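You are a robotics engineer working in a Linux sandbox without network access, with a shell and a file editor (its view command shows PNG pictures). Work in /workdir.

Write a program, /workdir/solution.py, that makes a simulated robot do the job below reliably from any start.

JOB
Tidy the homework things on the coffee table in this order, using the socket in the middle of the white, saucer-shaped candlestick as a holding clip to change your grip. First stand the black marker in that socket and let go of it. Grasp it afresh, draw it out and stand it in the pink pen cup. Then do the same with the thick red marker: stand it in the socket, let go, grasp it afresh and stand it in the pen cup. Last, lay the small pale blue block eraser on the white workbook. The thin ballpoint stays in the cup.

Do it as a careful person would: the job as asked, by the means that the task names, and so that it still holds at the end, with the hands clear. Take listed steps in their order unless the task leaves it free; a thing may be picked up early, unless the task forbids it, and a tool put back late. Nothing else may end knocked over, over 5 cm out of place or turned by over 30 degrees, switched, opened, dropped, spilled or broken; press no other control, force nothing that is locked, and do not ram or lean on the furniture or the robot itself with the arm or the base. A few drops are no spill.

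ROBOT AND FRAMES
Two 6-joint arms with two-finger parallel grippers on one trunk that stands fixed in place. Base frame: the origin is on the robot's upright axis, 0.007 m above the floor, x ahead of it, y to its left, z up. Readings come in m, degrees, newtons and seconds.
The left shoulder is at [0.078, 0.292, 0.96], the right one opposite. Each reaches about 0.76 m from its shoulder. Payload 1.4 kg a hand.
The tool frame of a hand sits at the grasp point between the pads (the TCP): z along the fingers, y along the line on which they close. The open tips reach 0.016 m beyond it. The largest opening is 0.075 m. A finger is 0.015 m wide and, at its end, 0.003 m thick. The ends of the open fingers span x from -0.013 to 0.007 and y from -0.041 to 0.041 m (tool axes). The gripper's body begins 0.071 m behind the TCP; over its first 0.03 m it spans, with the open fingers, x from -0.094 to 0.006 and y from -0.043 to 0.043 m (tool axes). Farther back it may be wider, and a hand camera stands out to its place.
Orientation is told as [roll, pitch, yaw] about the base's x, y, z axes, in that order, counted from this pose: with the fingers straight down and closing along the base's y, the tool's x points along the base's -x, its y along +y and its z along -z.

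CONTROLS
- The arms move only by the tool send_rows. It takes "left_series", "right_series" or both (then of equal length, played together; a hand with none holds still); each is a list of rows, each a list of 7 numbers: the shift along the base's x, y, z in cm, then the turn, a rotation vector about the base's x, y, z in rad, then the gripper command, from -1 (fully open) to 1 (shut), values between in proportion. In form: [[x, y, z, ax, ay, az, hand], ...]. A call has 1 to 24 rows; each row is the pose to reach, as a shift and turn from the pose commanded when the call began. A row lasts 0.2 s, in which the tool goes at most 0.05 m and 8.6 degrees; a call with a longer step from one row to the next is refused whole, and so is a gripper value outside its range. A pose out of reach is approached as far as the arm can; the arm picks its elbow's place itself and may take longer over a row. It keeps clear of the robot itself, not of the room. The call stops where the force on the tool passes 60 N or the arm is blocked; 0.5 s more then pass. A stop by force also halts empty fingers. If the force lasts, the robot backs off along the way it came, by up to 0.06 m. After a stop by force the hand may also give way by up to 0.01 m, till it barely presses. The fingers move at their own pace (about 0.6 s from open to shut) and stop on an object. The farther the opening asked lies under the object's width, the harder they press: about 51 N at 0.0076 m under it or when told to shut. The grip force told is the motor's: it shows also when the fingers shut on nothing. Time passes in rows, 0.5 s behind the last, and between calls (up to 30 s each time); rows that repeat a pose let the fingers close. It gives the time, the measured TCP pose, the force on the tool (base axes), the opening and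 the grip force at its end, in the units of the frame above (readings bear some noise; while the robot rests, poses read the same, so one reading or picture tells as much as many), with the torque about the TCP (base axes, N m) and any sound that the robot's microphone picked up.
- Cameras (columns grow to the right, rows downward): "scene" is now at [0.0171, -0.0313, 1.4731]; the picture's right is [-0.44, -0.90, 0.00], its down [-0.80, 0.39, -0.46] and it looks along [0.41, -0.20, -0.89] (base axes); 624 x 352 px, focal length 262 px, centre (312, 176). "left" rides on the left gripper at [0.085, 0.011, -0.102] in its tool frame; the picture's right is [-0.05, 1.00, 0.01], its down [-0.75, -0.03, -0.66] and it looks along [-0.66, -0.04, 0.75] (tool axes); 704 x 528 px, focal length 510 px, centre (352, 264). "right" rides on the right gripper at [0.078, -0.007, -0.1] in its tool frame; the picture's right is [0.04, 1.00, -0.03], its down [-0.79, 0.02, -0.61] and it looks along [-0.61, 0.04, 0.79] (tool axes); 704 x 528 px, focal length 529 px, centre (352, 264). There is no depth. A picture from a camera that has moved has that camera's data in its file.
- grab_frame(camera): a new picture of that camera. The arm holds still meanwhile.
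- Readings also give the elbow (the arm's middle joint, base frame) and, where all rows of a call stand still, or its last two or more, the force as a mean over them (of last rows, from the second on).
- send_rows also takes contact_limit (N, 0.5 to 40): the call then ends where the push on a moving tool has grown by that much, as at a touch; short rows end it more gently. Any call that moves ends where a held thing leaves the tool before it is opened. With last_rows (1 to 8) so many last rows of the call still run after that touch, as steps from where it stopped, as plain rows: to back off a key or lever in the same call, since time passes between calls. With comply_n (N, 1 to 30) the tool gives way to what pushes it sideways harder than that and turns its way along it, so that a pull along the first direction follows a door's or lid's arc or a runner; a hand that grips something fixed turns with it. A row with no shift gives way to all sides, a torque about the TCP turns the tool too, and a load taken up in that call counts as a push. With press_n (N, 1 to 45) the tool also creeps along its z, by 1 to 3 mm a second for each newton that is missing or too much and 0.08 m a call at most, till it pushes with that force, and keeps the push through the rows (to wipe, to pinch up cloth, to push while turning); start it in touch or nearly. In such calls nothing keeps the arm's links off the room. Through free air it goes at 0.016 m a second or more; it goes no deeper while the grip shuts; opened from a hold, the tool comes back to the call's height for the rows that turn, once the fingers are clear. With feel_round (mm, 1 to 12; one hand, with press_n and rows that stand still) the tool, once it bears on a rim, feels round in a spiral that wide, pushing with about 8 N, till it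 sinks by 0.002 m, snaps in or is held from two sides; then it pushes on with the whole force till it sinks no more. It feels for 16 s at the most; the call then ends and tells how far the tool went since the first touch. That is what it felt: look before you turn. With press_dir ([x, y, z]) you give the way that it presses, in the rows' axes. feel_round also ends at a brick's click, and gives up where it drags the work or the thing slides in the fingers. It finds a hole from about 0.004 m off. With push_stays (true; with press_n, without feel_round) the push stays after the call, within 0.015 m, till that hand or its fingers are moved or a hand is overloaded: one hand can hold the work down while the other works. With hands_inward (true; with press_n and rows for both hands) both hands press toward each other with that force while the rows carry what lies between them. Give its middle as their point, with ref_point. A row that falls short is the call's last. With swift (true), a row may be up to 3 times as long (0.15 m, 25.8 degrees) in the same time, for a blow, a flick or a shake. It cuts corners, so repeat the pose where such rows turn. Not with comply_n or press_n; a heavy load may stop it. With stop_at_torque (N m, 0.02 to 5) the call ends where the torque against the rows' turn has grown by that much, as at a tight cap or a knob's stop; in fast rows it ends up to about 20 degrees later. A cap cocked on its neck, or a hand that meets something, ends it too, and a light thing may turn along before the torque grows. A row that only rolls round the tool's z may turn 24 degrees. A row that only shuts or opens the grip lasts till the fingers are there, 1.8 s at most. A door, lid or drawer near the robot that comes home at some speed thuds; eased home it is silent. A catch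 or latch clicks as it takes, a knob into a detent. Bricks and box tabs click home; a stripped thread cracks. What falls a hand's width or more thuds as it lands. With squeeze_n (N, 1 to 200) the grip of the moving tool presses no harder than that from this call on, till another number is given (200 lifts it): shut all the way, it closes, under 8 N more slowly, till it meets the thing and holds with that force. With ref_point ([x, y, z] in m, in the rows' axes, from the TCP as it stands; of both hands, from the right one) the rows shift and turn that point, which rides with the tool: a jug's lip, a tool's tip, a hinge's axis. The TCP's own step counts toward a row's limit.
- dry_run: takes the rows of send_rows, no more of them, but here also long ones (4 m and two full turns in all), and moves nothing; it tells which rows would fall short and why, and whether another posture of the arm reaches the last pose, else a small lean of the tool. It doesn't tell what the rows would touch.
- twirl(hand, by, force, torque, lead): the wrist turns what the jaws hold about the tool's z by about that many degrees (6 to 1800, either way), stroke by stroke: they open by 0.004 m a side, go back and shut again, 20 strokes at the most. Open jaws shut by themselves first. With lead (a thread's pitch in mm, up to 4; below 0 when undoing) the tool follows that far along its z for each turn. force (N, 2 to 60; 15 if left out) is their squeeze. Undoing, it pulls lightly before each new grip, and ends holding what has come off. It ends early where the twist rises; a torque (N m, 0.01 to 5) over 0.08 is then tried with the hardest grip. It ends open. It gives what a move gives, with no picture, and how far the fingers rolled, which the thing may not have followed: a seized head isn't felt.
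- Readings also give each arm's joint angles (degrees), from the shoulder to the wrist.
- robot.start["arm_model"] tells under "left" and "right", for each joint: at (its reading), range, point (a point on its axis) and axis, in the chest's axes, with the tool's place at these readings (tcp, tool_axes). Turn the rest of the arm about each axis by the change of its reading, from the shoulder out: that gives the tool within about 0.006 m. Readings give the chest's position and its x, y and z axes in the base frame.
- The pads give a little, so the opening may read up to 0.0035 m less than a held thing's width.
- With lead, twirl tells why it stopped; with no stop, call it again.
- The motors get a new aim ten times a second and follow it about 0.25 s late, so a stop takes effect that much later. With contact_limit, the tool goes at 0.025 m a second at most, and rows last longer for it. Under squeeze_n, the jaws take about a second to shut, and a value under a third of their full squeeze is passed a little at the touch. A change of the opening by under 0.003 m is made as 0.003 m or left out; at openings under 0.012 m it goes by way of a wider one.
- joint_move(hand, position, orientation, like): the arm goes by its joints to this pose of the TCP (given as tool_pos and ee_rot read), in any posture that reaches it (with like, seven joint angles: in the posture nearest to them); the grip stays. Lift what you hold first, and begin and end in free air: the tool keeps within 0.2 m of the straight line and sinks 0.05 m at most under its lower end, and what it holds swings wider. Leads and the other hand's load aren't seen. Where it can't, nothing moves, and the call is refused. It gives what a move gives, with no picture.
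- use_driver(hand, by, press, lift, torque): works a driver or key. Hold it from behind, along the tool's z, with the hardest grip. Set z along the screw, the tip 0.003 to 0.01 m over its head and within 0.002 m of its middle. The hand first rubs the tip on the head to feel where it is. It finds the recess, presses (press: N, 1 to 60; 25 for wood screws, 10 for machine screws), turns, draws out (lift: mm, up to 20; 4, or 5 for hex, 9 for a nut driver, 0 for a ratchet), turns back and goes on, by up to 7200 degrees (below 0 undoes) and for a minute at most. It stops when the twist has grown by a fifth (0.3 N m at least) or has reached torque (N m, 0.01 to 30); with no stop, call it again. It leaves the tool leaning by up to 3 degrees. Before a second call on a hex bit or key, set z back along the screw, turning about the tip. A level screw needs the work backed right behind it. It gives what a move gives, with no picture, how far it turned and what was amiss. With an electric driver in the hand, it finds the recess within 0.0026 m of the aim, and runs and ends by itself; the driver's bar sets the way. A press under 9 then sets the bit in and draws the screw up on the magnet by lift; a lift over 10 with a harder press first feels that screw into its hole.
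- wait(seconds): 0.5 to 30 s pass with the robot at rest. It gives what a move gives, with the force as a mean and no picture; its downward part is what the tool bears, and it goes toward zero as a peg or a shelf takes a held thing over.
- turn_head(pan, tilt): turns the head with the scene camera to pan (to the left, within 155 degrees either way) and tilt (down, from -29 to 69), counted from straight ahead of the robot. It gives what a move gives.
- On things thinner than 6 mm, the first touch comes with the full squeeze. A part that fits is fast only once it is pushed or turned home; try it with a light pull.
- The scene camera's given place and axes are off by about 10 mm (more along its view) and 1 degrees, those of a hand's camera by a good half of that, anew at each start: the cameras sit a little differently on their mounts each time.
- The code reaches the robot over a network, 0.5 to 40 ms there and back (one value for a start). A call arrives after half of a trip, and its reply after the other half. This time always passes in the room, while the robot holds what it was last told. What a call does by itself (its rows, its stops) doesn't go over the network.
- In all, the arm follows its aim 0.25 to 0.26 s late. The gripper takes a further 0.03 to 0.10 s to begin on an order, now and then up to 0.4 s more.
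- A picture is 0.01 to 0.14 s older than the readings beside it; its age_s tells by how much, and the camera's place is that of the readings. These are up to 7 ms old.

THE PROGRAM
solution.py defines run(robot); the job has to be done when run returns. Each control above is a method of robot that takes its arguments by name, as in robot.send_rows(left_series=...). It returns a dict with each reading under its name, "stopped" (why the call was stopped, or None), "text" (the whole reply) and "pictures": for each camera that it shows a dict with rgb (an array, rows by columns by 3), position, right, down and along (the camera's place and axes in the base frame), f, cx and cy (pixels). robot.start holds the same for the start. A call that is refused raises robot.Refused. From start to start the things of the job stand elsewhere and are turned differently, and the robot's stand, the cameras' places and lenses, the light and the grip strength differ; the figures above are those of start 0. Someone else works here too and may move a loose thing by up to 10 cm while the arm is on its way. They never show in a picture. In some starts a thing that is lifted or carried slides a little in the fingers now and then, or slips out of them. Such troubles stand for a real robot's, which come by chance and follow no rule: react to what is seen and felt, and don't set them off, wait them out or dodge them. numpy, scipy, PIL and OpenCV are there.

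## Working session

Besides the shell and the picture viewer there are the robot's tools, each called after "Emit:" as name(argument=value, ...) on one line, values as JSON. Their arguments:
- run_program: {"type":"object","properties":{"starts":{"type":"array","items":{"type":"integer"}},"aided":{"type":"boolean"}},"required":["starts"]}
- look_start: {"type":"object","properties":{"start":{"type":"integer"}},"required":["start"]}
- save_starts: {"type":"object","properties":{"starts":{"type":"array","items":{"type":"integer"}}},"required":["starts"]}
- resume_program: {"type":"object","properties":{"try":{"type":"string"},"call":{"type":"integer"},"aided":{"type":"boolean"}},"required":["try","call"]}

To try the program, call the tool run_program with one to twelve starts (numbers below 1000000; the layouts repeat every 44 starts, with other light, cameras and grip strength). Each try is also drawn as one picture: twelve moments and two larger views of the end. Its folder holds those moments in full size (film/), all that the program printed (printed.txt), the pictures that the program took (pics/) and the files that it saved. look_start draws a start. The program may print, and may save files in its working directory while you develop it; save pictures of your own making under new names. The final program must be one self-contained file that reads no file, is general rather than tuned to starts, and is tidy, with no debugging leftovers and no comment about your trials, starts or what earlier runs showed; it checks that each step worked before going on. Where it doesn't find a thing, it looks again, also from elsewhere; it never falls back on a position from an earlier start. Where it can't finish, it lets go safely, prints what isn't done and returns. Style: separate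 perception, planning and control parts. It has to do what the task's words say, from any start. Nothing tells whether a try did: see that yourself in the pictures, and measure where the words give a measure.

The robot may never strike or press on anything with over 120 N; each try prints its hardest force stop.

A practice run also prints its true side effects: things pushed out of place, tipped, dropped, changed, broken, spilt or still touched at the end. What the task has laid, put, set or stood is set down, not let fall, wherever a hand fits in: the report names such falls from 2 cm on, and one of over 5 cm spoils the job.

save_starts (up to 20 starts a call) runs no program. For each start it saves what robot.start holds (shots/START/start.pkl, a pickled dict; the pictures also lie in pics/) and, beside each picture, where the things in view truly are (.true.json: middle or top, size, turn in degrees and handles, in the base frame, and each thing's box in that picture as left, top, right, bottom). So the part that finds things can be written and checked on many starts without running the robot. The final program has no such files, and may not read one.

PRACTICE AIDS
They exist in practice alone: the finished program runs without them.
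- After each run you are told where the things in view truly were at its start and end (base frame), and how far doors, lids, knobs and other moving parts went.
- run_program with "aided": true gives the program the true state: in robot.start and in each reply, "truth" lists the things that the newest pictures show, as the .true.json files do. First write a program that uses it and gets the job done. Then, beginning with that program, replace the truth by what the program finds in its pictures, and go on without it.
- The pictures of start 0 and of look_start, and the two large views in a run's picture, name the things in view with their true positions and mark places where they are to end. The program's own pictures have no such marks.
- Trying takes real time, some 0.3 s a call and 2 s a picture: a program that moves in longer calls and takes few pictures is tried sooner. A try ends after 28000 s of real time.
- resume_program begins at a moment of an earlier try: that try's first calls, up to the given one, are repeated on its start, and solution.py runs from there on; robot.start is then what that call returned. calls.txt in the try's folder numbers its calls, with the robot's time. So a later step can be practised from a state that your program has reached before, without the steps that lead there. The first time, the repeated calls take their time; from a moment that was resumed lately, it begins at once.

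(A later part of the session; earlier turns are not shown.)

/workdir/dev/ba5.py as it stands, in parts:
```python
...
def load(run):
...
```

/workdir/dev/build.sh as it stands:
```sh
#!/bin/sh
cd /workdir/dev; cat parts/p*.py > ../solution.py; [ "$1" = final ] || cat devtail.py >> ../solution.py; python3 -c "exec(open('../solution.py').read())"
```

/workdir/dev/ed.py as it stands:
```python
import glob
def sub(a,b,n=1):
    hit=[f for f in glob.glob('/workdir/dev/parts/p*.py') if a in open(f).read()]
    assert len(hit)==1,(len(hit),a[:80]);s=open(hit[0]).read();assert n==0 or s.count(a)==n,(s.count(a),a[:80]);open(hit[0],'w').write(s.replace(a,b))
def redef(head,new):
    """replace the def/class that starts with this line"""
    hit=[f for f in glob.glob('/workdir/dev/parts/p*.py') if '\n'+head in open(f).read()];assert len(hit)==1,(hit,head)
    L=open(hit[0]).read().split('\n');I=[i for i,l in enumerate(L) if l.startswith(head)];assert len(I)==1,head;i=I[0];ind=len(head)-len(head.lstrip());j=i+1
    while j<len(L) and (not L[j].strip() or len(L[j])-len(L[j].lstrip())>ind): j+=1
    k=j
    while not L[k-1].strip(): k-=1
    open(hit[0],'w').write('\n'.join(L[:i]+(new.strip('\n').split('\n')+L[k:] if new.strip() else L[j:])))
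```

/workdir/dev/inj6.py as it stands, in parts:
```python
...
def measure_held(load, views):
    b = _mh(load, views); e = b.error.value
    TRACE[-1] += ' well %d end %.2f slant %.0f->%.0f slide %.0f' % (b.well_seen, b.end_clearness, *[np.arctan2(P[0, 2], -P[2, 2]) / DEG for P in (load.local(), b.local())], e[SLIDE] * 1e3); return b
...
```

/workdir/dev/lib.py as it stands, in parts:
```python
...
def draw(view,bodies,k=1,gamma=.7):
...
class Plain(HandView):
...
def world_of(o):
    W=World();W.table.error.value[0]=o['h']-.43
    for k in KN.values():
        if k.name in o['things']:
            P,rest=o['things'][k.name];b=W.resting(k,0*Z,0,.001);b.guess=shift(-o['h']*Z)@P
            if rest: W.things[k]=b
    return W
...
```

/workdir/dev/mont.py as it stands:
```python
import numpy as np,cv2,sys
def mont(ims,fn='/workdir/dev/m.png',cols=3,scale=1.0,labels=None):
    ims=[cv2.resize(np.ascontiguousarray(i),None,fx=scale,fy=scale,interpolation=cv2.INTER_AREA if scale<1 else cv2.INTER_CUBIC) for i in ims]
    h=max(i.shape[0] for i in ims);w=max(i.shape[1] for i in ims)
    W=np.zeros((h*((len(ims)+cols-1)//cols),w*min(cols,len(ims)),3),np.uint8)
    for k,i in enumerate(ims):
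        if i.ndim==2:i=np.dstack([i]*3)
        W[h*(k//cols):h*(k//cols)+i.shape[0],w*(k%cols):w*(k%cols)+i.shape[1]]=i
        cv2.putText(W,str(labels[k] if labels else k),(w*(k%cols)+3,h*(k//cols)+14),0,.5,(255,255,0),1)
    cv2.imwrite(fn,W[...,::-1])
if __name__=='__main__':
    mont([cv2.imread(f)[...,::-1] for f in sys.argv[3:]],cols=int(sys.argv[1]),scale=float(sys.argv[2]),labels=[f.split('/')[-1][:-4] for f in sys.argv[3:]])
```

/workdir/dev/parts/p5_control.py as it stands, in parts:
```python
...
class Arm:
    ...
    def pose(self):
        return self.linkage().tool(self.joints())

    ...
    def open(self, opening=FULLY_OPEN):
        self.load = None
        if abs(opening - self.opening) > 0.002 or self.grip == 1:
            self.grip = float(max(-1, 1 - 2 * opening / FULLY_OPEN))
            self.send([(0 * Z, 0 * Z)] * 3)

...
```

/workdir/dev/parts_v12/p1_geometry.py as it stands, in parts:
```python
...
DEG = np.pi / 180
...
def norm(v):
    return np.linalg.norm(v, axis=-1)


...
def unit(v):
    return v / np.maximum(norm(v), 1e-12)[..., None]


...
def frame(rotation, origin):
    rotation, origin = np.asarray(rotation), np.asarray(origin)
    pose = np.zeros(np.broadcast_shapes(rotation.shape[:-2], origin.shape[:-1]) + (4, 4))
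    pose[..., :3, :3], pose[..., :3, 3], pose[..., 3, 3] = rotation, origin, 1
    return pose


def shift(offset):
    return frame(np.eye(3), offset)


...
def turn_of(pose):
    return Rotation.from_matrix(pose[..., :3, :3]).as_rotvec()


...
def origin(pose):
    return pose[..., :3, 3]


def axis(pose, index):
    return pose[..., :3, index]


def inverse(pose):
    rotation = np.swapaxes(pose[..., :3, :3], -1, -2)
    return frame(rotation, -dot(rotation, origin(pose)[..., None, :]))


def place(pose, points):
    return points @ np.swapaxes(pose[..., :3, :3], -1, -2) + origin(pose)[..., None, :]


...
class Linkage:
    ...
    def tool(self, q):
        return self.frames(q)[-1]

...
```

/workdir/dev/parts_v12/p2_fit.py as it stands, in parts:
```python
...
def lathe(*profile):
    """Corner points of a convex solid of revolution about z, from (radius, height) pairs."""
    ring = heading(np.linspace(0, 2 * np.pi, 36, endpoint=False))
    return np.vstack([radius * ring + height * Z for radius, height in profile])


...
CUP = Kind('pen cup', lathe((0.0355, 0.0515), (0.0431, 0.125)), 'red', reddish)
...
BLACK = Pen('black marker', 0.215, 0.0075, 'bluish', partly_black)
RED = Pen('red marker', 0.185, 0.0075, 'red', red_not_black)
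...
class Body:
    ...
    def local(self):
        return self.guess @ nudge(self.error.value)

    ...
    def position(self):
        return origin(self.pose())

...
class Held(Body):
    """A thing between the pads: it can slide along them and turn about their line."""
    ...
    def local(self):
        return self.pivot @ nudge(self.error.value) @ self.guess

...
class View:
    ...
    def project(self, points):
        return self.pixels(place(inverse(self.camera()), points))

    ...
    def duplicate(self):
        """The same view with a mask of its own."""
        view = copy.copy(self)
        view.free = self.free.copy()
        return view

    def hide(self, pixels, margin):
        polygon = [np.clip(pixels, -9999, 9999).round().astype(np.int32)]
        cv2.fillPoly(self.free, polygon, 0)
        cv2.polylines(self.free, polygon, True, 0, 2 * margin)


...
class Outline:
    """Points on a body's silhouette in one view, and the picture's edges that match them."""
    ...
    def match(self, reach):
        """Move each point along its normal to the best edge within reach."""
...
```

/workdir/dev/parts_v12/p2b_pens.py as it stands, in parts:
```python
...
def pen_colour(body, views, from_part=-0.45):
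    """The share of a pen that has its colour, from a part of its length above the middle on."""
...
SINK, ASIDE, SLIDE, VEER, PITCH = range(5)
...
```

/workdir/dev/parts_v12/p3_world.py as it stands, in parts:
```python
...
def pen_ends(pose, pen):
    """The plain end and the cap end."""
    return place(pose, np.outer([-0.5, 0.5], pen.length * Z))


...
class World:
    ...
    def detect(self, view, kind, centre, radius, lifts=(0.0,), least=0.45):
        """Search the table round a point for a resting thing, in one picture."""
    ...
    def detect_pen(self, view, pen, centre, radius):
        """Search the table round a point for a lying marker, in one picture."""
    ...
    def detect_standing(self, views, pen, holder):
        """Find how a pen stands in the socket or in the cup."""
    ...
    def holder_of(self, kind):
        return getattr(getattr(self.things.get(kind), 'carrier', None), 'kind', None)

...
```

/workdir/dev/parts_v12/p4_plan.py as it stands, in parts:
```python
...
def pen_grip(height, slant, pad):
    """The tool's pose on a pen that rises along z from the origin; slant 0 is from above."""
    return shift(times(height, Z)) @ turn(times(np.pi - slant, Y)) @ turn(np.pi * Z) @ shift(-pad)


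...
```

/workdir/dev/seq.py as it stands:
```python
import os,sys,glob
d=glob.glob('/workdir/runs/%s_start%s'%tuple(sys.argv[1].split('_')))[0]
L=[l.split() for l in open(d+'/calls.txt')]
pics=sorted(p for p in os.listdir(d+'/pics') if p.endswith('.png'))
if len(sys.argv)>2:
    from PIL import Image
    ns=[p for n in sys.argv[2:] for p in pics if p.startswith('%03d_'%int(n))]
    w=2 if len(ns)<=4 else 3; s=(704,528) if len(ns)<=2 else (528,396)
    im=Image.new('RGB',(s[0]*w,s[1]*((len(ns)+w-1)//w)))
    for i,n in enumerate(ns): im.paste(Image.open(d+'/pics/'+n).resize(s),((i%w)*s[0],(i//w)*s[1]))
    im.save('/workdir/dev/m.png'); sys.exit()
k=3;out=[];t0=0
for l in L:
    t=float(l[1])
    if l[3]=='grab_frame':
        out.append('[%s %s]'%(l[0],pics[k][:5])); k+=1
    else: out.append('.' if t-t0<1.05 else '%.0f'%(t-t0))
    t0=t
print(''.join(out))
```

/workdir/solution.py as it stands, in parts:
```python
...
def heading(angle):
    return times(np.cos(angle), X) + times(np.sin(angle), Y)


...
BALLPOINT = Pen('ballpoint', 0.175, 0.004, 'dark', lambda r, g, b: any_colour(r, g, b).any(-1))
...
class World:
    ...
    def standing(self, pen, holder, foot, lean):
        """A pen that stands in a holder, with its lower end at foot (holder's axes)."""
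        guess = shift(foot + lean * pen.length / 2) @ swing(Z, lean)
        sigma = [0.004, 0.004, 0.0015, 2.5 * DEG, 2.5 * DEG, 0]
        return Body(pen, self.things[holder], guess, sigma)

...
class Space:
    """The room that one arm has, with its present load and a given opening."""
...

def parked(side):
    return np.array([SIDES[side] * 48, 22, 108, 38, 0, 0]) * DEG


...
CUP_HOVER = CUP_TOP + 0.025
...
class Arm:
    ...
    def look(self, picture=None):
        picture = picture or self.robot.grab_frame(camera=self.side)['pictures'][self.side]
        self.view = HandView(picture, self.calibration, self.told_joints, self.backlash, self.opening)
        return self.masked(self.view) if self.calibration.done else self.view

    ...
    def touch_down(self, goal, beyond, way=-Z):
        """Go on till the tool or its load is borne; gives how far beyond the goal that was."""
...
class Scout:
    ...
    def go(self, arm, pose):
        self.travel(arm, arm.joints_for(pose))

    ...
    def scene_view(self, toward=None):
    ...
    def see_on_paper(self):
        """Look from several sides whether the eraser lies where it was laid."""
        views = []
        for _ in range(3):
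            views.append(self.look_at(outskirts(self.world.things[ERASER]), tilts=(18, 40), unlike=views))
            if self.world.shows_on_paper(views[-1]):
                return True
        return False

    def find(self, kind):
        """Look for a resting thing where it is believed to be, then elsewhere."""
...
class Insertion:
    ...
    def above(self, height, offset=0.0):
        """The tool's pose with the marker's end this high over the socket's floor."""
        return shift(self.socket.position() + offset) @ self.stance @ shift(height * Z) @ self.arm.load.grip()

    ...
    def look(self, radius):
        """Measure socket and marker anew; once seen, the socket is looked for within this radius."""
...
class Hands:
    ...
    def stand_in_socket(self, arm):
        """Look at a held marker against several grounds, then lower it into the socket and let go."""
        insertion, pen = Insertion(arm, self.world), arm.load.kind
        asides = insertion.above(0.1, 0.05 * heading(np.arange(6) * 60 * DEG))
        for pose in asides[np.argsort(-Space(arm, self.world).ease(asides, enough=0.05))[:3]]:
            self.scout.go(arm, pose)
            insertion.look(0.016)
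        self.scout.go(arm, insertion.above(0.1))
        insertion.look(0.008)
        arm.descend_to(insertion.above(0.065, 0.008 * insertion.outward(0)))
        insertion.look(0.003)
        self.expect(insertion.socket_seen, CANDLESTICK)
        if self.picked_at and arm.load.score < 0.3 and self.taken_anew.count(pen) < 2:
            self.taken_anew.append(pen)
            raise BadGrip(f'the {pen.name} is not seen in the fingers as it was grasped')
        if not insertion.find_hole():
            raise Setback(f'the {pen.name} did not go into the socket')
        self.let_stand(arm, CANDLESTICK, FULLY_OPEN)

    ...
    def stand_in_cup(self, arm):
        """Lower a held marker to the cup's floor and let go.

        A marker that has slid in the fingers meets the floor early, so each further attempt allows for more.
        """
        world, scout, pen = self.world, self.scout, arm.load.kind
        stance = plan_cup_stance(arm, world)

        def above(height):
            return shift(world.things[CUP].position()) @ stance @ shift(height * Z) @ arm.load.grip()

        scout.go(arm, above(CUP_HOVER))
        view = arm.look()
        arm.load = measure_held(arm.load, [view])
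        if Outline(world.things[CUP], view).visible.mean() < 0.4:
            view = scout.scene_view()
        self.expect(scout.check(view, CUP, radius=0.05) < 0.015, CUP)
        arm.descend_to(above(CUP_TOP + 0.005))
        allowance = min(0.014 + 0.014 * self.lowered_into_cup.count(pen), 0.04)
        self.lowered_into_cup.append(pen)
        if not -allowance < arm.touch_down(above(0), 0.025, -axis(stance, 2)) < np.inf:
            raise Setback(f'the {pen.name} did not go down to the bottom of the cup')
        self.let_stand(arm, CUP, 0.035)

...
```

```bash
cd /workdir/dev; cat > t_6235.py <<'E'
from lib import *
import json
def load_views(run):
    d='/workdir/runs/'+run;V=pickle.load(open(d+'/views.pkl','rb'));pics=sorted(glob.glob(d+'/pics/*.png'))[3:]
    for o in V: o['file']=pics[o['npic']-1]
    return V
def told_cam(f):
    j=json.load(open(f[:-3]+'json'));return frame(Rotation.from_matrix(np.transpose([j[k] for k in('right','down','along')])).as_matrix(),j['position'])
def rebuild(ref,f,opening):
    T=told_cam(f);side=f.split('_')[-1][:-4]
    o=min((o for o in ref if o['side']==side and o['done']),key=lambda o:norm(origin(told_cam(o['file'])-T))+.3*norm(turn_of(told_cam(o['file'])@inverse(T))))
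    cam=T@inverse(told_cam(o['file']))@o['cam']
    return Plain({**o,'file':f,'cam':cam,'tool':cam@inverse(o['cam'])@o['tool'],'opening':opening})
def prior(pen,slant): return inverse(pen_grip(np.array(pen.length-.026),np.array(slant*DEG),np.array([-.004,0,.004])))@shift(pen.length/2*Z)
def canon(held):
    along=unit(axis(held,2)*[1,0,1]);return frame(np.transpose([np.cross(Y,along),Y,along]),origin(held)*[1,0,1])
def sl(b): P=b.local();return '%.2f w%d e%.2f slant %.0f slide %.0f'%(b.score,b.well_seen,b.end_clearness,np.arctan2(P[0,2],-P[2,2])/DEG,b.error.value[SLIDE]*1e3)
if __name__=='__main__':
    ref=load_views('059_start6235');P='/workdir/runs/058_start6235/pics/%d_left.png'
    V={n:rebuild(ref,P%n,.014) for n in(357,367,369,371,374)}
    for s in(10,20,32):
        H=Held(RED,canon(prior(RED,s)));print('prior',s)
        for ns in([357],[367],[369],[371],[374],[371,357],[367,371,357]): print('  ',ns,sl(measure_held(H,[V[n] for n in ns])))
    W=world_of(ref[-1]);U=[rebuild(ref,P%n,.075) for n in(403,405)]
    for v in U:
        c=W.detect(v,CUP,W.things[CUP].position(),.1);v.o['cam']=v.told=shift(W.things[CUP].position()-c.position())@v.o['cam'];v.o['tool']=shift(W.things[CUP].position()-c.position())@v.o['tool']
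    f=W.detect_standing(U,RED,CUP);print(f and (f.score,pen_colour(f,U,.15)),[getattr(W.detect_pen(v,RED,W.things[CUP].position(),.25),'score',None) for v in U])
    mont([draw(v,[f])[20:380,100:500] for v in U],cols=2,labels=['a','b'])
E
python3 t_6235.py
```

```text
prior 10
   [357] 0.48 w1 e0.55 slant 9 slide -1
   [367] 0.16 w0 e0.10 slant 10 slide 0
   [369] 0.11 w0 e0.34 slant 10 slide 0
   [371] 0.19 w0 e0.00 slant 10 slide 3
   [374] 0.52 w1 e0.64 slant -0 slide -9
   [371, 357] 0.29 w0 e0.58 slant 9 slide -3
   [367, 371, 357] 0.22 w0 e0.54 slant 9 slide -2
prior 20
   [357] 0.37 w0 e0.72 slant 20 slide -1
   [367] 0.56 w1 e0.75 slant 23 slide -18
   [369] 0.40 w0 e0.72 slant 20 slide -2
   [371] 0.54 w1 e0.69 slant 22 slide -26
   [374] 0.49 w0 e0.76 slant 20 slide -1
   [371, 357] 0.51 w1 e0.77 slant 22 slide -24
   [367, 371, 357] 0.53 w1 e0.74 slant 22 slide -24
prior 32
   [357] 0.23 w0 e0.00 slant 32 slide 0
   [367] 0.22 w0 e0.00 slant 32 slide 1
   [369] 0.22 w0 e0.00 slant 32 slide 0
   [371] 0.23 w0 e0.00 slant 32 slide 0
   [374] 0.45 w1 e0.51 slant 26 slide 31
   [371, 357] 0.23 w0 e0.00 slant 32 slide 0
   [367, 371, 357] 0.23 w0 e0.00 slant 32 slide 1
(np.float64(0.5583749102676732), np.float64(0.9375)) [np.float64(0.733611849735641), np.float64(0.5437624197251293)]
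```

View /workdir/dev/m.png

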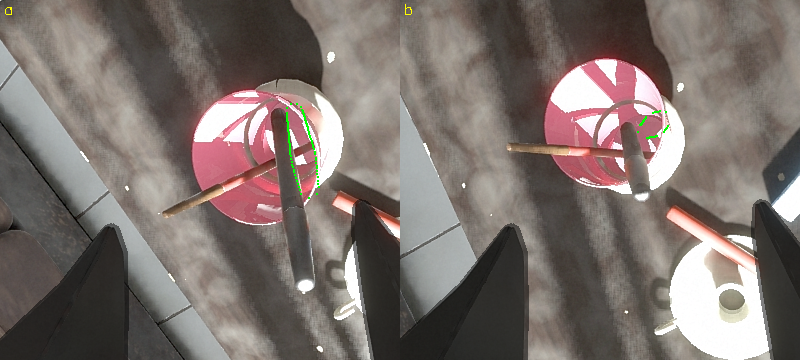

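```bash
cd /workdir/dev; cat > t_6235b.py <<'E'
from t_6235 import *
ref=load_views('059_start6235');P='/workdir/runs/058_start6235/pics/%d_left.png';W=world_of(ref[-1])
V={n:rebuild(ref,P%n,.014) for n in(357,367,369,371,374)}
H={s:Held(RED,canon(prior(RED,s))) for s in(10,20)}
best=measure_held(H[20],[V[n] for n in(367,369,371,357,374)]);print(sl(best));ims=[]
for n in(357,374,371):
    v=V[n];c=W.detect(v,CUP,W.things[CUP].position(),.1);T=v.tool();up=T[2,:3]
    print(n,'upright slant %.1f'%(np.arctan2(up[0],-up[2])/DEG),'cup',c and round(c.score,2),'tcp-cup',(origin(T)-c.position())*1e3,'tool x',axis(T,0))
    for nm,b in(('10',H[10]),('20',H[20]),('best',best)): print('   ',nm,(pen_ends(T@b.local(),RED)[0]-c.position())*1e3)
    if n!=374: ims+=[draw(v,[b],2)[300:700,560:820] for b in(None,H[20],best)]
mont(ims,cols=6,labels=['','20','best']*2)
E
python3 t_6235b.py
```

```text
0.42 w0 e0.78 slant 21 slide -2
357 upright slant 23.0 cup 0.65 tcp-cup [-17.2  26.5 313.6] tool x [-0.1 -0.9  0.4]
    10 [-10.3  -8.  153.8]
    20 [ -7.   19.2 149.9]
    best [-10.7  21.2 147.7]
374 upright slant 15.1 cup 0.63 tcp-cup [-31.8  18.3 314.5] tool x [-0.1 -1.   0.3]
    10 [-16.1   5.2 152.2]
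    20 [-13.2  32.7 152.1]
    best [-16.9  35.  150. ]
371 upright slant 35.0 cup 0.48 tcp-cup [-47.8 106.3 329.5] tool x [-0.3 -0.8  0.5]
    10 [ 17.8  34.6 197.8]
    20 [ 24.5  60.2 189.5]
    best [ 22.   61.5 185.6]
```

View /workdir/dev/m.png

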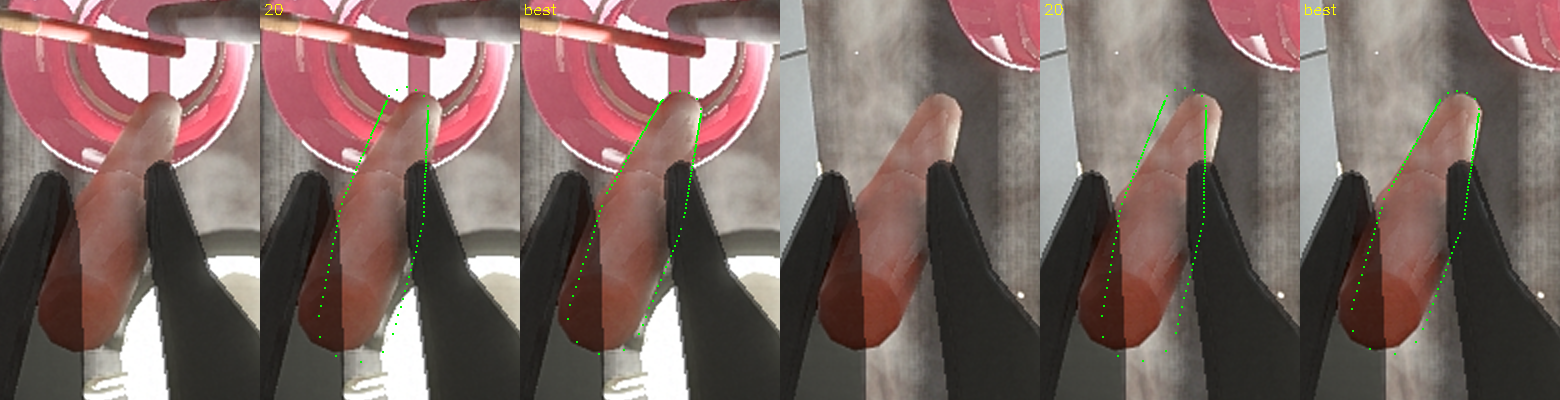

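```bash
cd /workdir/dev; nproc; cat > t_ver.py <<'E'
from t_6235 import *
import re,multiprocessing as mp
cv2.setNumThreads(1)
def groups(run):
    """(phase, views) for each find_standing at the cup"""
    V=load_views(run);D={o['i']:o for o in V};L=open(f'/workdir/runs/{run}/trace.txt').read().split('\n');inside=set();out=[]
    for n,l in enumerate(L):
        m=re.match(r' *(\d+)( +)find_standing\((\w+).* pen cup\) -> (\w+)',l)
        if not m: continue
        I=[]
        for k in L[n+1:]:
            mm=re.match(r' *(\d+)( +)(\w+)',k)
            if not mm: continue
            if len(mm[2])<=len(m[2]): break
            if mm[3]=='check': I.append(int(mm[1]))
        if m[3]!='ballpoint': inside=inside|{m[3]}
        out.append((frozenset(inside),[D[i] for i in I if i in D]))
    G={}
    for k,v in out: G.setdefault(k,[]).extend(o for o in v if not o['load'])
    return G
import lib
def score(W,V,pen,hide):
    V=[v.duplicate() for v in V]
    if hide:
        for v in V:
            if pen is RED and W.holder_of(BLACK) is CUP: v.hide(Outline(W.things[BLACK],v).pixels,2)
            if hide>1: cv2.polylines(v.free,[v.project(place(W.things[CUP].pose(),lathe((.042,.125)))).round().astype(np.int32)],True,0,7)
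    f=W.detect_standing(V,pen,CUP);return f
_ma=lib.most_alike;lib.most_alike=lambda b,l:_ma(b,0)
def work(run):
    R=[]
    try: G=groups(run)
    except Exception as e: return R
    for inside,O in G.items():
        if len(O)<2: continue
        if not inside and len(O)>3: O=O[-3:]
        W=world_of(O[1]);V=[Plain(o) for o in O[:3]]
        for pen,nm in((BLACK,'black'),(RED,'red')):
            if pen is RED and not inside: continue
            r=[[score(W,V[:n],pen,h) if len(V)>=n else None for h in(0,1,2)] for n in(2,3)]
            if nm in inside and r[0][0]: W.things[pen]=r[0][0]
            R.append((run,nm,nm in inside,np.array([[f.score if f else (0 if len(V)>=n else np.nan) for f in q] for q,n in zip(r,(2,3))])))
    return R
if __name__=='__main__':
    runs=[f.split('/')[3] for f in sorted(glob.glob('/workdir/runs/0*/views.pkl')) if int(f.split('/')[3][:3])>=23 and f.split('/')[3][:3]!='049']
    with mp.Pool(os.cpu_count()) as p: R=sum(p.map(work,runs,1),[])
    pickle.dump(R,open('ver.pkl','wb'));np.set_printoptions(precision=2)
    for nm in('black','red'):
        for t in(True,False):
            A=np.array([r[3].ravel() for r in R if r[1]==nm and r[2]==t]);print(nm,t,np.isfinite(A).sum(0));print(np.nanquantile(A,[0,.05,.2,.5] if t else [.5,.9,.97,1],axis=0))
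E
OMP_NUM_THREADS=1 OPENBLAS_NUM_THREADS=1 timeout 570 python3 t_ver.py
```

```text
2
```

```bash
cd /workdir/dev; ls -d ../runs/0*/views.pkl | awk -F/ '{print substr($3,1,3)}' | uniq -c | tr '\n' ' '; OMP_NUM_THREADS=1 OPENBLAS_NUM_THREADS=1 timeout 200 python3 - <<'E'
from t_ver import *
t=time.time();R=work('059_start6235');print(time.time()-t)
for r in R: print(r[:3],r[3].round(2).ravel().tolist())
E
```

```text
      8 014      12 016      12 018      12 019      12 020       6 021      12 022      11 023      11 024      11 025       2 037       2 039       3 046       6 049       5 050       6 051       4 059 24.545209169387817
('059_start6235', 'black', False) [0.41, 0.41, 0.42, 0.42, 0.42, 0.38]
('059_start6235', 'black', True) [0.66, 0.66, 0.63, 0.66, 0.66, 0.63]
('059_start6235', 'red', False) [0.46, 0.4, 0.44, 0.44, 0.4, 0.39]
('059_start6235', 'black', True) [0.69, 0.69, 0.69, nan, nan, nan]
('059_start6235', 'red', True) [0.6, 0.56, 0.54, nan, nan, nan]
```

```bash
cd /workdir/dev; pgrep -af t_ver; ls -la ver.pkl 2>/dev/null; diff -rq parts parts_v12 && echo parts unchanged; md5sum ../solution.py
(OMP_NUM_THREADS=1 OPENBLAS_NUM_THREADS=1 nohup python3 t_ver.py > ver.log 2>&1 &) ; sleep 8
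cat > e32.py <<'E'
from ed import *
sub('''def parked(side):''','''def plan_asides(arm, world, pose, distance, count):
    """Up to so many roomy tool poses round this one, in which the load shows against other grounds."""
    poses = shift(distance * heading(np.arange(6) * 60 * DEG)) @ pose
    ease = Space(arm, world).ease(poses, enough=0.05)
    return [poses[index] for index in np.argsort(-ease)[:count] if ease[index] > 0.008]


def parked(side):''')
sub('''        asides = insertion.above(0.1, 0.05 * heading(np.arange(6) * 60 * DEG))
        for pose in asides[np.argsort(-Space(arm, self.world).ease(asides, enough=0.05))[:3]]:
''','''        for pose in plan_asides(arm, self.world, insertion.above(0.1), 0.05, 3):
''')
sub('''        scout.go(arm, above(CUP_HOVER))
        view = arm.look()
        arm.load = measure_held(arm.load, [view])
        if Outline(world.things[CUP], view).visible.mean() < 0.4:
            view = scout.scene_view()
''','''        views = []
        for pose in plan_asides(arm, world, above(CUP_HOVER), 0.07, 2) + [above(CUP_HOVER)]:
            scout.go(arm, pose)
            views.append(arm.look())
        arm.load = measure_held(arm.load, views)
        cup_shows = Outline(world.things[CUP], views[-1]).visible.mean() >= 0.4
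        view = views[-1] if cup_shows else scout.scene_view()
''')
sub('''"""Lower a held marker to the cup's floor and let go.
''','''"""Look at a held marker against several grounds, then lower it to the cup's floor and let go.
''')
sub('arm.touch_down(above(0), 0.025, -axis(stance, 2))','arm.touch_down(above(0), 0.045, -axis(stance, 2))')
E
python3 e32.py && echo edited; sleep 560; cat ver.log
```

```text
parts unchanged
44f912eb536949d750548beecf85817f  ../solution.py
edited
```

```bash
cd /workdir/dev; for i in $(seq 56); do pgrep -f "python3 t_ver.py" >/dev/null || break; sleep 10; done; cat ver.log
```

```text
(no output)
```

```bash
cd /workdir/dev; ps -eo pid,etime,time,rss,stat,cmd | grep "[t]_ver"; cat ver.log; ls -la ver.pkl; free -m | head -2; diff -rq parts parts_v12; md5sum ../solution.py
```

```text
black True [106 106 106  56  56  56]
[[0.19 0.19 0.19 0.2  0.2  0.21]
 [0.54 0.54 0.52 0.43 0.43 0.46]
 [0.66 0.66 0.64 0.65 0.65 0.63]
 [0.71 0.71 0.7  0.7  0.7  0.69]]
black False [55 55 55 53 53 53]
[[0.29 0.29 0.3  0.27 0.27 0.27]
 [0.39 0.39 0.38 0.36 0.36 0.36]
 [0.42 0.42 0.42 0.38 0.38 0.38]
 [0.43 0.43 0.45 0.42 0.42 0.39]]
red True [53 53 53  3  3  3]
[[0.2  0.22 0.23 0.5  0.39 0.38]
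 [0.55 0.41 0.39 0.51 0.39 0.38]
 [0.62 0.55 0.52 0.53 0.39 0.39]
 [0.66 0.6  0.59 0.57 0.4  0.39]]
red False [53 53 53 53 53 53]
[[0.49 0.32 0.32 0.42 0.32 0.3 ]
 [0.6  0.42 0.41 0.5  0.38 0.38]
 [0.66 0.45 0.43 0.54 0.41 0.39]
 [0.68 0.46 0.44 0.61 0.41 0.4 ]]
-rw-r--r-- 1 agent agent 28306 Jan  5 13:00 ver.pkl
               total        used        free      shared  buff/cache   available
Mem:            3984         285        3749          13         147        3698
Files parts/p4_plan.py and parts_v12/p4_plan.py differ
Files parts/p6_job.py and parts_v12/p6_job.py differ
44f912eb536949d750548beecf85817f  ../solution.py
```

```bash
cd /workdir/dev; cat > e33.py <<'E'
from ed import *
redef('    def sight_standing(self', '''
    def sight_standing(self, views, pen, holder):
        """Update the pens believed to be in a holder, and this one; gives those that are seen.

        Each pen that is found is masked, so that its edges don't pass for those of the next.
        """
        seen, views = [], [view.duplicate() for view in views]
        for kind in (BLACK, RED, BALLPOINT):
            found = (kind is pen or self.holder_of(kind) is holder) and self.detect_standing(views, kind, holder)
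            if found:
                self.things[kind] = found
                seen.append(kind)
                for view in views:
                    view.hide(Outline(found, view).pixels, margin=2)
        return seen
''')
E
python3 e33.py; cat > t_6235c.py <<'E'
from t_6235 import *
ref=load_views('059_start6235');P='/workdir/runs/058_start6235/pics/%d_left.png'
W=world_of(ref[-1]);U=[rebuild(ref,P%n,.075) for n in(403,405)]
for v in U:
    c=W.detect(v,CUP,W.things[CUP].position(),.1);S=shift(W.things[CUP].position()-c.position());v.o['cam']=S@v.o['cam'];v.o['tool']=S@v.o['tool']
W.things[BLACK]=W.standing(BLACK,CUP,0*Z,Z);print('seen in the cup:',[k.name for k in W.sight_standing(U,RED,CUP)])
for r in pickle.load(open('ver.pkl','rb')):
    if r[2] and r[3][0,1]<.53: print(r[0],r[1],r[3][:,1].round(2).tolist(),end='; ')
E
python3 t_6235c.py; ./build.sh final; python3 lint.py | tail -3; cp final_v12.py ../solution.py
```

```text
seen in the cup: ['black marker']
023_start1277 black [0.37, nan]; 023_start1277 red [0.43, nan]; 024_start1323 red [0.46, nan]; 024_start1369 red [0.49, nan]; 025_start1922 red [0.39, 0.39]; 025_start2060 black [0.23, 0.23]; 039_start4657 red [0.47, nan]; 046_start4657 red [0.42, 0.48]; 046_start4747 red [0.45, 0.4]; 050_start4838 red [0.39, nan]; 051_start5029 black [0.28, 0.2]; 051_start5029 black [0.19, nan]; 051_start5029 red [0.22, nan]; local pose view
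default never given deliver attempts
2346 lines; >110: 14 max 117
```

```bash
cd /workdir/dev; diff -rq parts parts_v12; python3 seq.py 058_6053 | tail -c 480; python3 seq.py 059_6053 | tail -c 380; python3 - <<'E'
import pickle
L=pickle.load(open('../runs/059_start6053/log.pkl','rb'))
for i,(n,k,r) in enumerate(L):
    if 'squeeze_n' in k and i>250:
        s='right' if 'right_series' in k else 'left';print(i,s,r[s+'_gripper_width'],r[s+'_grip_force'],r[s+'_ee_rot'],'next',L[i+1][2][s+'_gripper_width'],L[i+2][2][s+'_gripper_width'])
E
```

```text
Files parts/p3_world.py and parts_v12/p3_world.py differ
Files parts/p4_plan.py and parts_v12/p4_plan.py differ
Files parts/p6_job.py and parts_v12/p6_job.py differ
5 217_l]51[188 221_l]51.......1.....211[207 241_l]11.....22[217 251_l]11.....211[228 263_l]11......1......2222[248 284_l]5[250 286_l]4[252 289_l]2[254 291_l]4[256 293_l]7[258 295_l]21213111124[270 308_l]211...................1.22112[300 339_l]3[302 342_l]824[306 346_r]45[309 349_l]6[311 352_l]21111...3126211......121644[339 381_r]4[341 383_r]6.[344 387_r]21111...213225[359 402_r]4[361 404_r]4[363 407_r]6[365 409_r]31111...2124[378 422_s]21........1213[393 437_r]3[395 439_r]5
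1[209 243_l]11.....221[220 254_l]11.....211[231 266_l]11......1......2221[251 287_l]61[254 290_l]5[256 292_l]2[258 294_l]3[260 296_l]6[262 299_l]21113111124[274 311_l]211...................12112[302 341_l]2[304 343_l]84[307 346_r]55[310 350_l]7[312 352_l]21111...3126211.......1216453[342 384_r]4[344 386_r]5[346 388_r]21111...3124[359 402_s]21......1213[372 415_r]3[374 417_r]54
267 left 0.0124 16.6 [-0.7, 8.3, -12.1] next 0.0119 0.0119
268 left 0.0119 57.2 [-0.7, 8.2, -12.1] next 0.0119 0.0119
321 left 0.023 11.4 [-1.7, -1.0, 14.5] next 0.023 0.023
322 left 0.023 10.8 [-1.7, -1.0, 14.5] next 0.023 0.023
355 right 0.023 10.4 [-0.1, 2.8, 44.9] next 0.023 0.023
356 right 0.023 10.3 [-0.1, 2.8, 44.9] next 0.023 0.023
```

```bash
cd /workdir/dev; python3 seq.py 058_6053 387 409; python3 -c "
from PIL import Image
im=Image.open('m.png');im.resize((im.width*5//8,im.height*5//8)).save('m.png')"; python3 seq.py 058_6099 | cut -c330-1000; ./build.sh final; cp ../solution.py final_v13.py; rm -rf parts_v13; cp -r parts parts_v13; md5sum ../solution.py; diff final_v12.py final_v13.py | grep -c '^[<>]'
```

```text
r]7.[101 125_r]11111......[113 138_r]3123252[121 148_r]4[123 150_r]7[125 153_r]11111.....[136 164_r]31262[142 171_r]2[144 173_r]2[146 176_r]3[148 178_r]31[151 181_r]51[154 184_r]511......1........222525[179 212_l]5[181 214_l]65[184 217_r]2[186 220_r]2[188 222_r]625[192 226_l]121131111262[205 241_l]2111..................121555[234 272_r]4[236 274_r]6[238 276_r]64[241 279_r]10[243 282_r]21111.....[254 293_r]322311........1225[273 313_r]6352[278 319_l]11111.....[289 330_l]31263[295 337_l]2[297 339_l]3[299 341_l]3[301 343_l]31[304 346_l]51[307 349_l]51.......1.....211[326 369_l]111.....22[337 380_l]11....211[347 391_l]111.......1.....2233[368 412_l]2[370 415_l]645[37
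99204b94df2b6611e9e9b653bc0f8e68  ../solution.py
39
```

View /workdir/dev/m.png

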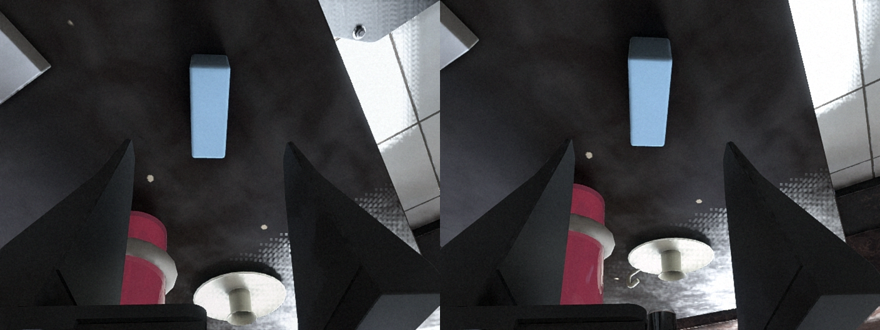

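```bash
cd /workdir && md5sum solution.py dev/final_v13.py && wc -l solution.py && ls && ls dev | head -100
```

```text
99204b94df2b6611e9e9b653bc0f8e68  solution.py
99204b94df2b6611e9e9b653bc0f8e68  dev/final_v13.py
2345 solution.py
dev
pics
runs
shots
solution.py
start0
ba
ba.py
ba2.py
ba3.py
ba4.py
ba5.py
ba6.py
ba7.py
base.py
blk.py
box2.py
boxpose.py
build.sh
cols.pkl
data
devtail.py
dump.py
e1.py
e10.py
e11.py
e12.py
e13.py
e14.py
e15.py
e16.py
e17.py
e18.py
e19.py
e2.py
e20.py
e21.py
e22.py
e23.py
e24.py
e25.py
e26.py
e27.py
e28.py
e29.py
e3.py
e30.py
e31.py
e32.py
e33.py
e4.py
e5.py
e6.py
e7.py
e8.py
e9.py
ed.py
eo.log
eo0.pkl
eo1.pkl
ev.py
feas.py
fin.py
final_v10.py
final_v11.py
final_v12.py
final_v13.py
fr.py
fz.py
hv.py
inj1.py
inj2.py
inj3.py
inj4.py
inj5.py
inj6.py
ins.py
kin.py
lay.png
lib.py
lint.py
m.png
m0.png
m1.png
m2.png
mk_sq.py
mont.py
moves.py
o0
o1
o1.txt
ov.py
parts
parts_old
parts_v10
parts_v11
parts_v12
parts_v13
parts_v2
parts_v3
parts_v4
parts_v5
parts_v6
parts_v7
parts_v8
parts_v9
```

Emit:
run_program(starts=[6340,6346,6349,6355,6360,6362,6366,6367,6373])

```text
start 6340: the program ran to its end; ended at 526 s after 315 calls; force stops 0; side effects: none; picture: runs/060_start6340/film.png
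truly, at the start (base frame, m): marker middle [0.386, -0.055, 0.431], turned -87.0 degrees; white candlestick top [0.517, 0.179, 0.429], turned 3.0 degrees; marker middle [0.383, -0.079, 0.431], turned -87.0 degrees; eraser middle [0.348, 0.008, 0.438], turned 151.0 degrees; workbook middle [0.561, -0.257, 0.431], turned 170.0 degrees; ballpoint pen middle [0.564, 0.022, 0.51], turned -88.0 degrees; pen cup middle [0.545, 0.02, 0.486], turned -87.0 degrees; enamel candlestick middle [0.529, 0.179, 0.441], turned 3.0 degrees; coffee table middle [0.532, 0.039, 0.212], turned -89.0 degrees
truly, at the end (base frame, m): marker middle [0.533, 0.047, 0.534], turned -43.0 degrees; white candlestick top [0.518, 0.177, 0.429], turned 3.0 degrees; marker middle [0.549, 0.008, 0.52], turned 115.0 degrees; eraser middle [0.562, -0.256, 0.452], turned 99.0 degrees; workbook middle [0.561, -0.257, 0.431], turned 170.0 degrees

start 6346: the program ran to its end; ended at 613 s after 360 calls; force stops 0; side effects: none; picture: runs/060_start6346/film.png
truly, at the start (base frame, m): marker middle [0.419, -0.103, 0.45], turned -97.0 degrees; white candlestick top [0.59, 0.109, 0.448], turned -7.0 degrees; marker middle [0.41, -0.079, 0.45], turned -97.0 degrees; eraser middle [0.398, 0.092, 0.455], turned 129.0 degrees; workbook middle [0.566, -0.342, 0.45], turned -177.0 degrees; ballpoint pen middle [0.587, -0.087, 0.529], turned 107.0 degrees; pen cup middle [0.606, -0.08, 0.505], turned 108.0 degrees; enamel candlestick middle [0.603, 0.108, 0.46], turned -7.0 degrees; coffee table middle [0.582, -0.031, 0.225], turned -98.0 degrees
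truly, at the end (base frame, m): white candlestick top [0.585, 0.11, 0.448], turned -7.0 degrees; eraser middle [0.568, -0.34, 0.469], turned -67.0 degrees; workbook middle [0.567, -0.342, 0.45], turned -177.0 degrees
Trying again: the eraser is not seen where it was.

start 6349: the program ran to its end; ended at 783 s after 469 calls; force stops 0; side effects: none; picture: runs/060_start6349/film.png
truly, at the start (base frame, m): marker middle [0.562, 0.018, 0.449], turned 87.0 degrees; white candlestick top [0.381, -0.23, 0.447], turned -132.0 degrees; marker middle [0.563, -0.052, 0.449], turned 87.0 degrees; eraser middle [0.574, -0.199, 0.454], turned 5.0 degrees; workbook middle [0.381, 0.268, 0.448], turned 6.0 degrees; enamel candlestick middle [0.372, -0.24, 0.459], turned -132.0 degrees; pen cup middle [0.391, -0.08, 0.504], turned 128.0 degrees; coffee table middle [0.389, -0.112, 0.217], turned 85.0 degrees
truly, at the end (base frame, m): marker middle [0.395, -0.089, 0.553], turned 128.0 degrees; white candlestick top [0.381, -0.23, 0.447], turned -132.0 degrees; marker middle [0.38, -0.072, 0.538], turned 125.0 degrees; eraser middle [0.38, 0.266, 0.468], turned -4.0 degrees; workbook middle [0.381, 0.268, 0.448], turned 6.0 degrees
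Trying again: the eraser is not seen where it was.

start 6355: the program ran to its end; ended at 579 s after 359 calls; force stops 0; side effects: none; picture: runs/060_start6355/film.png
truly, at the start (base frame, m): marker middle [0.284, 0.011, 0.451], turned -89.0 degrees; white candlestick top [0.434, 0.292, 0.449], turned 1.0 degrees; marker middle [0.278, 0.08, 0.451], turned -89.0 degrees; eraser middle [0.268, 0.136, 0.456], turned -25.0 degrees; workbook middle [0.406, -0.169, 0.451], turned -159.0 degrees; ballpoint pen middle [0.477, 0.133, 0.531], turned -90.0 degrees; pen cup middle [0.457, 0.132, 0.507], turned -89.0 degrees; enamel candlestick middle [0.446, 0.292, 0.461], turned 1.0 degrees; coffee table middle [0.445, 0.152, 0.223], turned -91.0 degrees; glass middle [0.607, 0.539, 0.509], turned -89.0 degrees
truly, at the end (base frame, m): marker middle [0.454, 0.143, 0.555], turned 96.0 degrees; white candlestick top [0.438, 0.296, 0.449], turned 0.0 degrees; marker middle [0.459, 0.121, 0.54], turned 45.0 degrees; eraser middle [0.4, -0.15, 0.47], turned 11.0 degrees; workbook middle [0.406, -0.169, 0.451], turned -159.0 degrees; glass middle [0.607, 0.539, 0.509], turned -89.0 degrees

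start 6360: the program ran to its end; ended at 650 s after 394 calls; force stops 0; side effects: none; picture: runs/060_start6360/film.png
truly, at the start (base frame, m): marker middle [0.397, -0.081, 0.444], turned -89.0 degrees; white candlestick top [0.547, 0.2, 0.442], turned 1.0 degrees; marker middle [0.391, -0.012, 0.444], turned -89.0 degrees; eraser middle [0.371, 0.138, 0.45], turned 81.0 degrees; workbook middle [0.588, -0.27, 0.443], turned -172.0 degrees; ballpoint pen middle [0.587, 0.064, 0.523], turned -34.0 degrees; enamel candlestick middle [0.56, 0.2, 0.454], turned 1.0 degrees; pen cup middle [0.576, 0.047, 0.499], turned -33.0 degrees; coffee table middle [0.558, 0.06, 0.215], turned -91.0 degrees; glass middle [0.72, 0.447, 0.501], turned -89.0 degrees
truly, at the end (base frame, m): marker middle [0.567, 0.054, 0.548], turned 71.0 degrees; white candlestick top [0.548, 0.198, 0.442], turned 1.0 degrees; eraser middle [0.591, -0.27, 0.464], turned 17.0 degrees; workbook middle [0.588, -0.27, 0.443], turned -172.0 degrees
Trying again: the red marker is not seen where it was.
Trying again: the eraser is not seen where it was.

start 6362: the program ran to its end; ended at 556 s after 328 calls; force stops 0; side effects: none; picture: runs/060_start6362/film.png
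truly, at the start (base frame, m): marker middle [0.378, -0.056, 0.421], turned -93.0 degrees; white candlestick top [0.53, 0.162, 0.419], turned -3.0 degrees; marker middle [0.373, -0.08, 0.421], turned -93.0 degrees; eraser middle [0.333, 0.033, 0.428], turned 154.0 degrees; workbook middle [0.595, -0.336, 0.421], turned -95.0 degrees; ballpoint pen middle [0.541, -0.015, 0.501], turned 76.0 degrees; pen cup middle [0.561, -0.018, 0.477], turned 77.0 degrees; enamel candlestick middle [0.543, 0.161, 0.431], turned -3.0 degrees; coffee table middle [0.531, 0.022, 0.204], turned -95.0 degrees
truly, at the end (base frame, m): marker middle [0.555, 0.011, 0.525], turned 5.0 degrees; white candlestick top [0.531, 0.159, 0.419], turned -3.0 degrees; pen cup top [0.563, -0.017, 0.418], turned 78.0 degrees; marker middle [0.557, -0.029, 0.511], turned 68.0 degrees; eraser middle [0.597, -0.339, 0.442], turned 95.0 degrees; workbook middle [0.596, -0.336, 0.421], turned -94.0 degrees
Trying again: the eraser is not seen where it was.

start 6366: the program ran to its end; ended at 572 s after 357 calls; force stops 0; side effects: none; picture: runs/060_start6366/film.png
truly, at the start (base frame, m): marker middle [0.303, 0.041, 0.456], turned -95.0 degrees; white candlestick top [0.483, 0.306, 0.454], turned -5.0 degrees; marker middle [0.304, 0.111, 0.456], turned -95.0 degrees; eraser middle [0.322, 0.198, 0.461], turned -143.0 degrees; workbook middle [0.559, -0.122, 0.456], turned 90.0 degrees; ballpoint pen middle [0.509, 0.144, 0.535], turned -96.0 degrees; pen cup middle [0.49, 0.145, 0.511], turned -95.0 degrees; enamel candlestick middle [0.496, 0.305, 0.466], turned -5.0 degrees; coffee table middle [0.479, 0.166, 0.225], turned -96.0 degrees; glass middle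 [0.683, 0.539, 0.514], turned -95.0 degrees
truly, at the end (base frame, m): marker middle [0.493, 0.115, 0.56], turned 60.0 degrees; white candlestick top [0.484, 0.308, 0.454], turned -5.0 degrees; marker middle [0.486, 0.155, 0.545], turned 80.0 degrees; eraser middle [0.568, -0.116, 0.475], turned -100.0 degrees; workbook middle [0.559, -0.122, 0.456], turned 90.0 degrees
Trying again: the pen cup is not seen where it was.
Trying again: the candlestick is not seen where it was.

start 6367: the program ran to its end; ended at 587 s after 351 calls; force stops 0; side effects: none; picture: runs/060_start6367/film.png
truly, at the start (base frame, m): marker middle [0.357, -0.104, 0.435], turned -92.0 degrees; white candlestick top [0.511, 0.12, 0.433], turned -2.0 degrees; marker middle [0.346, -0.081, 0.435], turned -92.0 degrees; eraser middle [0.411, 0.057, 0.441], turned -69.0 degrees; workbook middle [0.513, -0.368, 0.435], turned 157.0 degrees; ballpoint pen middle [0.536, -0.059, 0.514], turned -121.0 degrees; pen cup middle [0.519, -0.05, 0.49], turned -120.0 degrees; enamel candlestick middle [0.523, 0.12, 0.445], turned -2.0 degrees; coffee table middle [0.513, -0.02, 0.211], turned -94.0 degrees
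truly, at the end (base frame, m): marker middle [0.493, -0.044, 0.535], turned 73.0 degrees; white candlestick top [0.513, 0.118, 0.433], turned -2.0 degrees; pen cup top [0.519, -0.05, 0.432], turned -120.0 degrees; marker middle [0.527, -0.066, 0.519], turned 4.0 degrees; eraser middle [0.518, -0.37, 0.455], turned -133.0 degrees; workbook middle [0.517, -0.369, 0.435], turned 157.0 degrees

start 6373: the program ran to its end; ended at 565 s after 349 calls; force stops 0; side effects: none; picture: runs/060_start6373/film.png
truly, at the start (base frame, m): marker middle [0.379, -0.081, 0.462], turned -97.0 degrees; white candlestick top [0.568, 0.178, 0.46], turned -7.0 degrees; marker middle [0.383, -0.011, 0.462], turned -97.0 degrees; eraser middle [0.394, 0.125, 0.468], turned 43.0 degrees; workbook middle [0.524, -0.245, 0.462], turned 173.0 degrees; enamel candlestick middle [0.58, 0.177, 0.472], turned -7.0 degrees; ballpoint pen middle [0.555, -0.009, 0.541], turned 99.0 degrees; pen cup middle [0.574, -0.005, 0.517], turned 99.0 degrees; coffee table middle [0.559, 0.038, 0.231], turned -98.0 degrees; glass middle [0.776, 0.404, 0.52], turned -97.0 degrees
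truly, at the end (base frame, m): marker middle [0.574, -0.017, 0.566], turned -36.0 degrees; white candlestick top [0.569, 0.178, 0.46], turned -7.0 degrees; marker middle [0.571, 0.009, 0.551], turned -57.0 degrees; eraser middle [0.526, -0.246, 0.482], turned 2.0 degrees; workbook middle [0.524, -0.245, 0.462], turned 173.0 degrees
Trying again: the black marker is not seen where it was.
```

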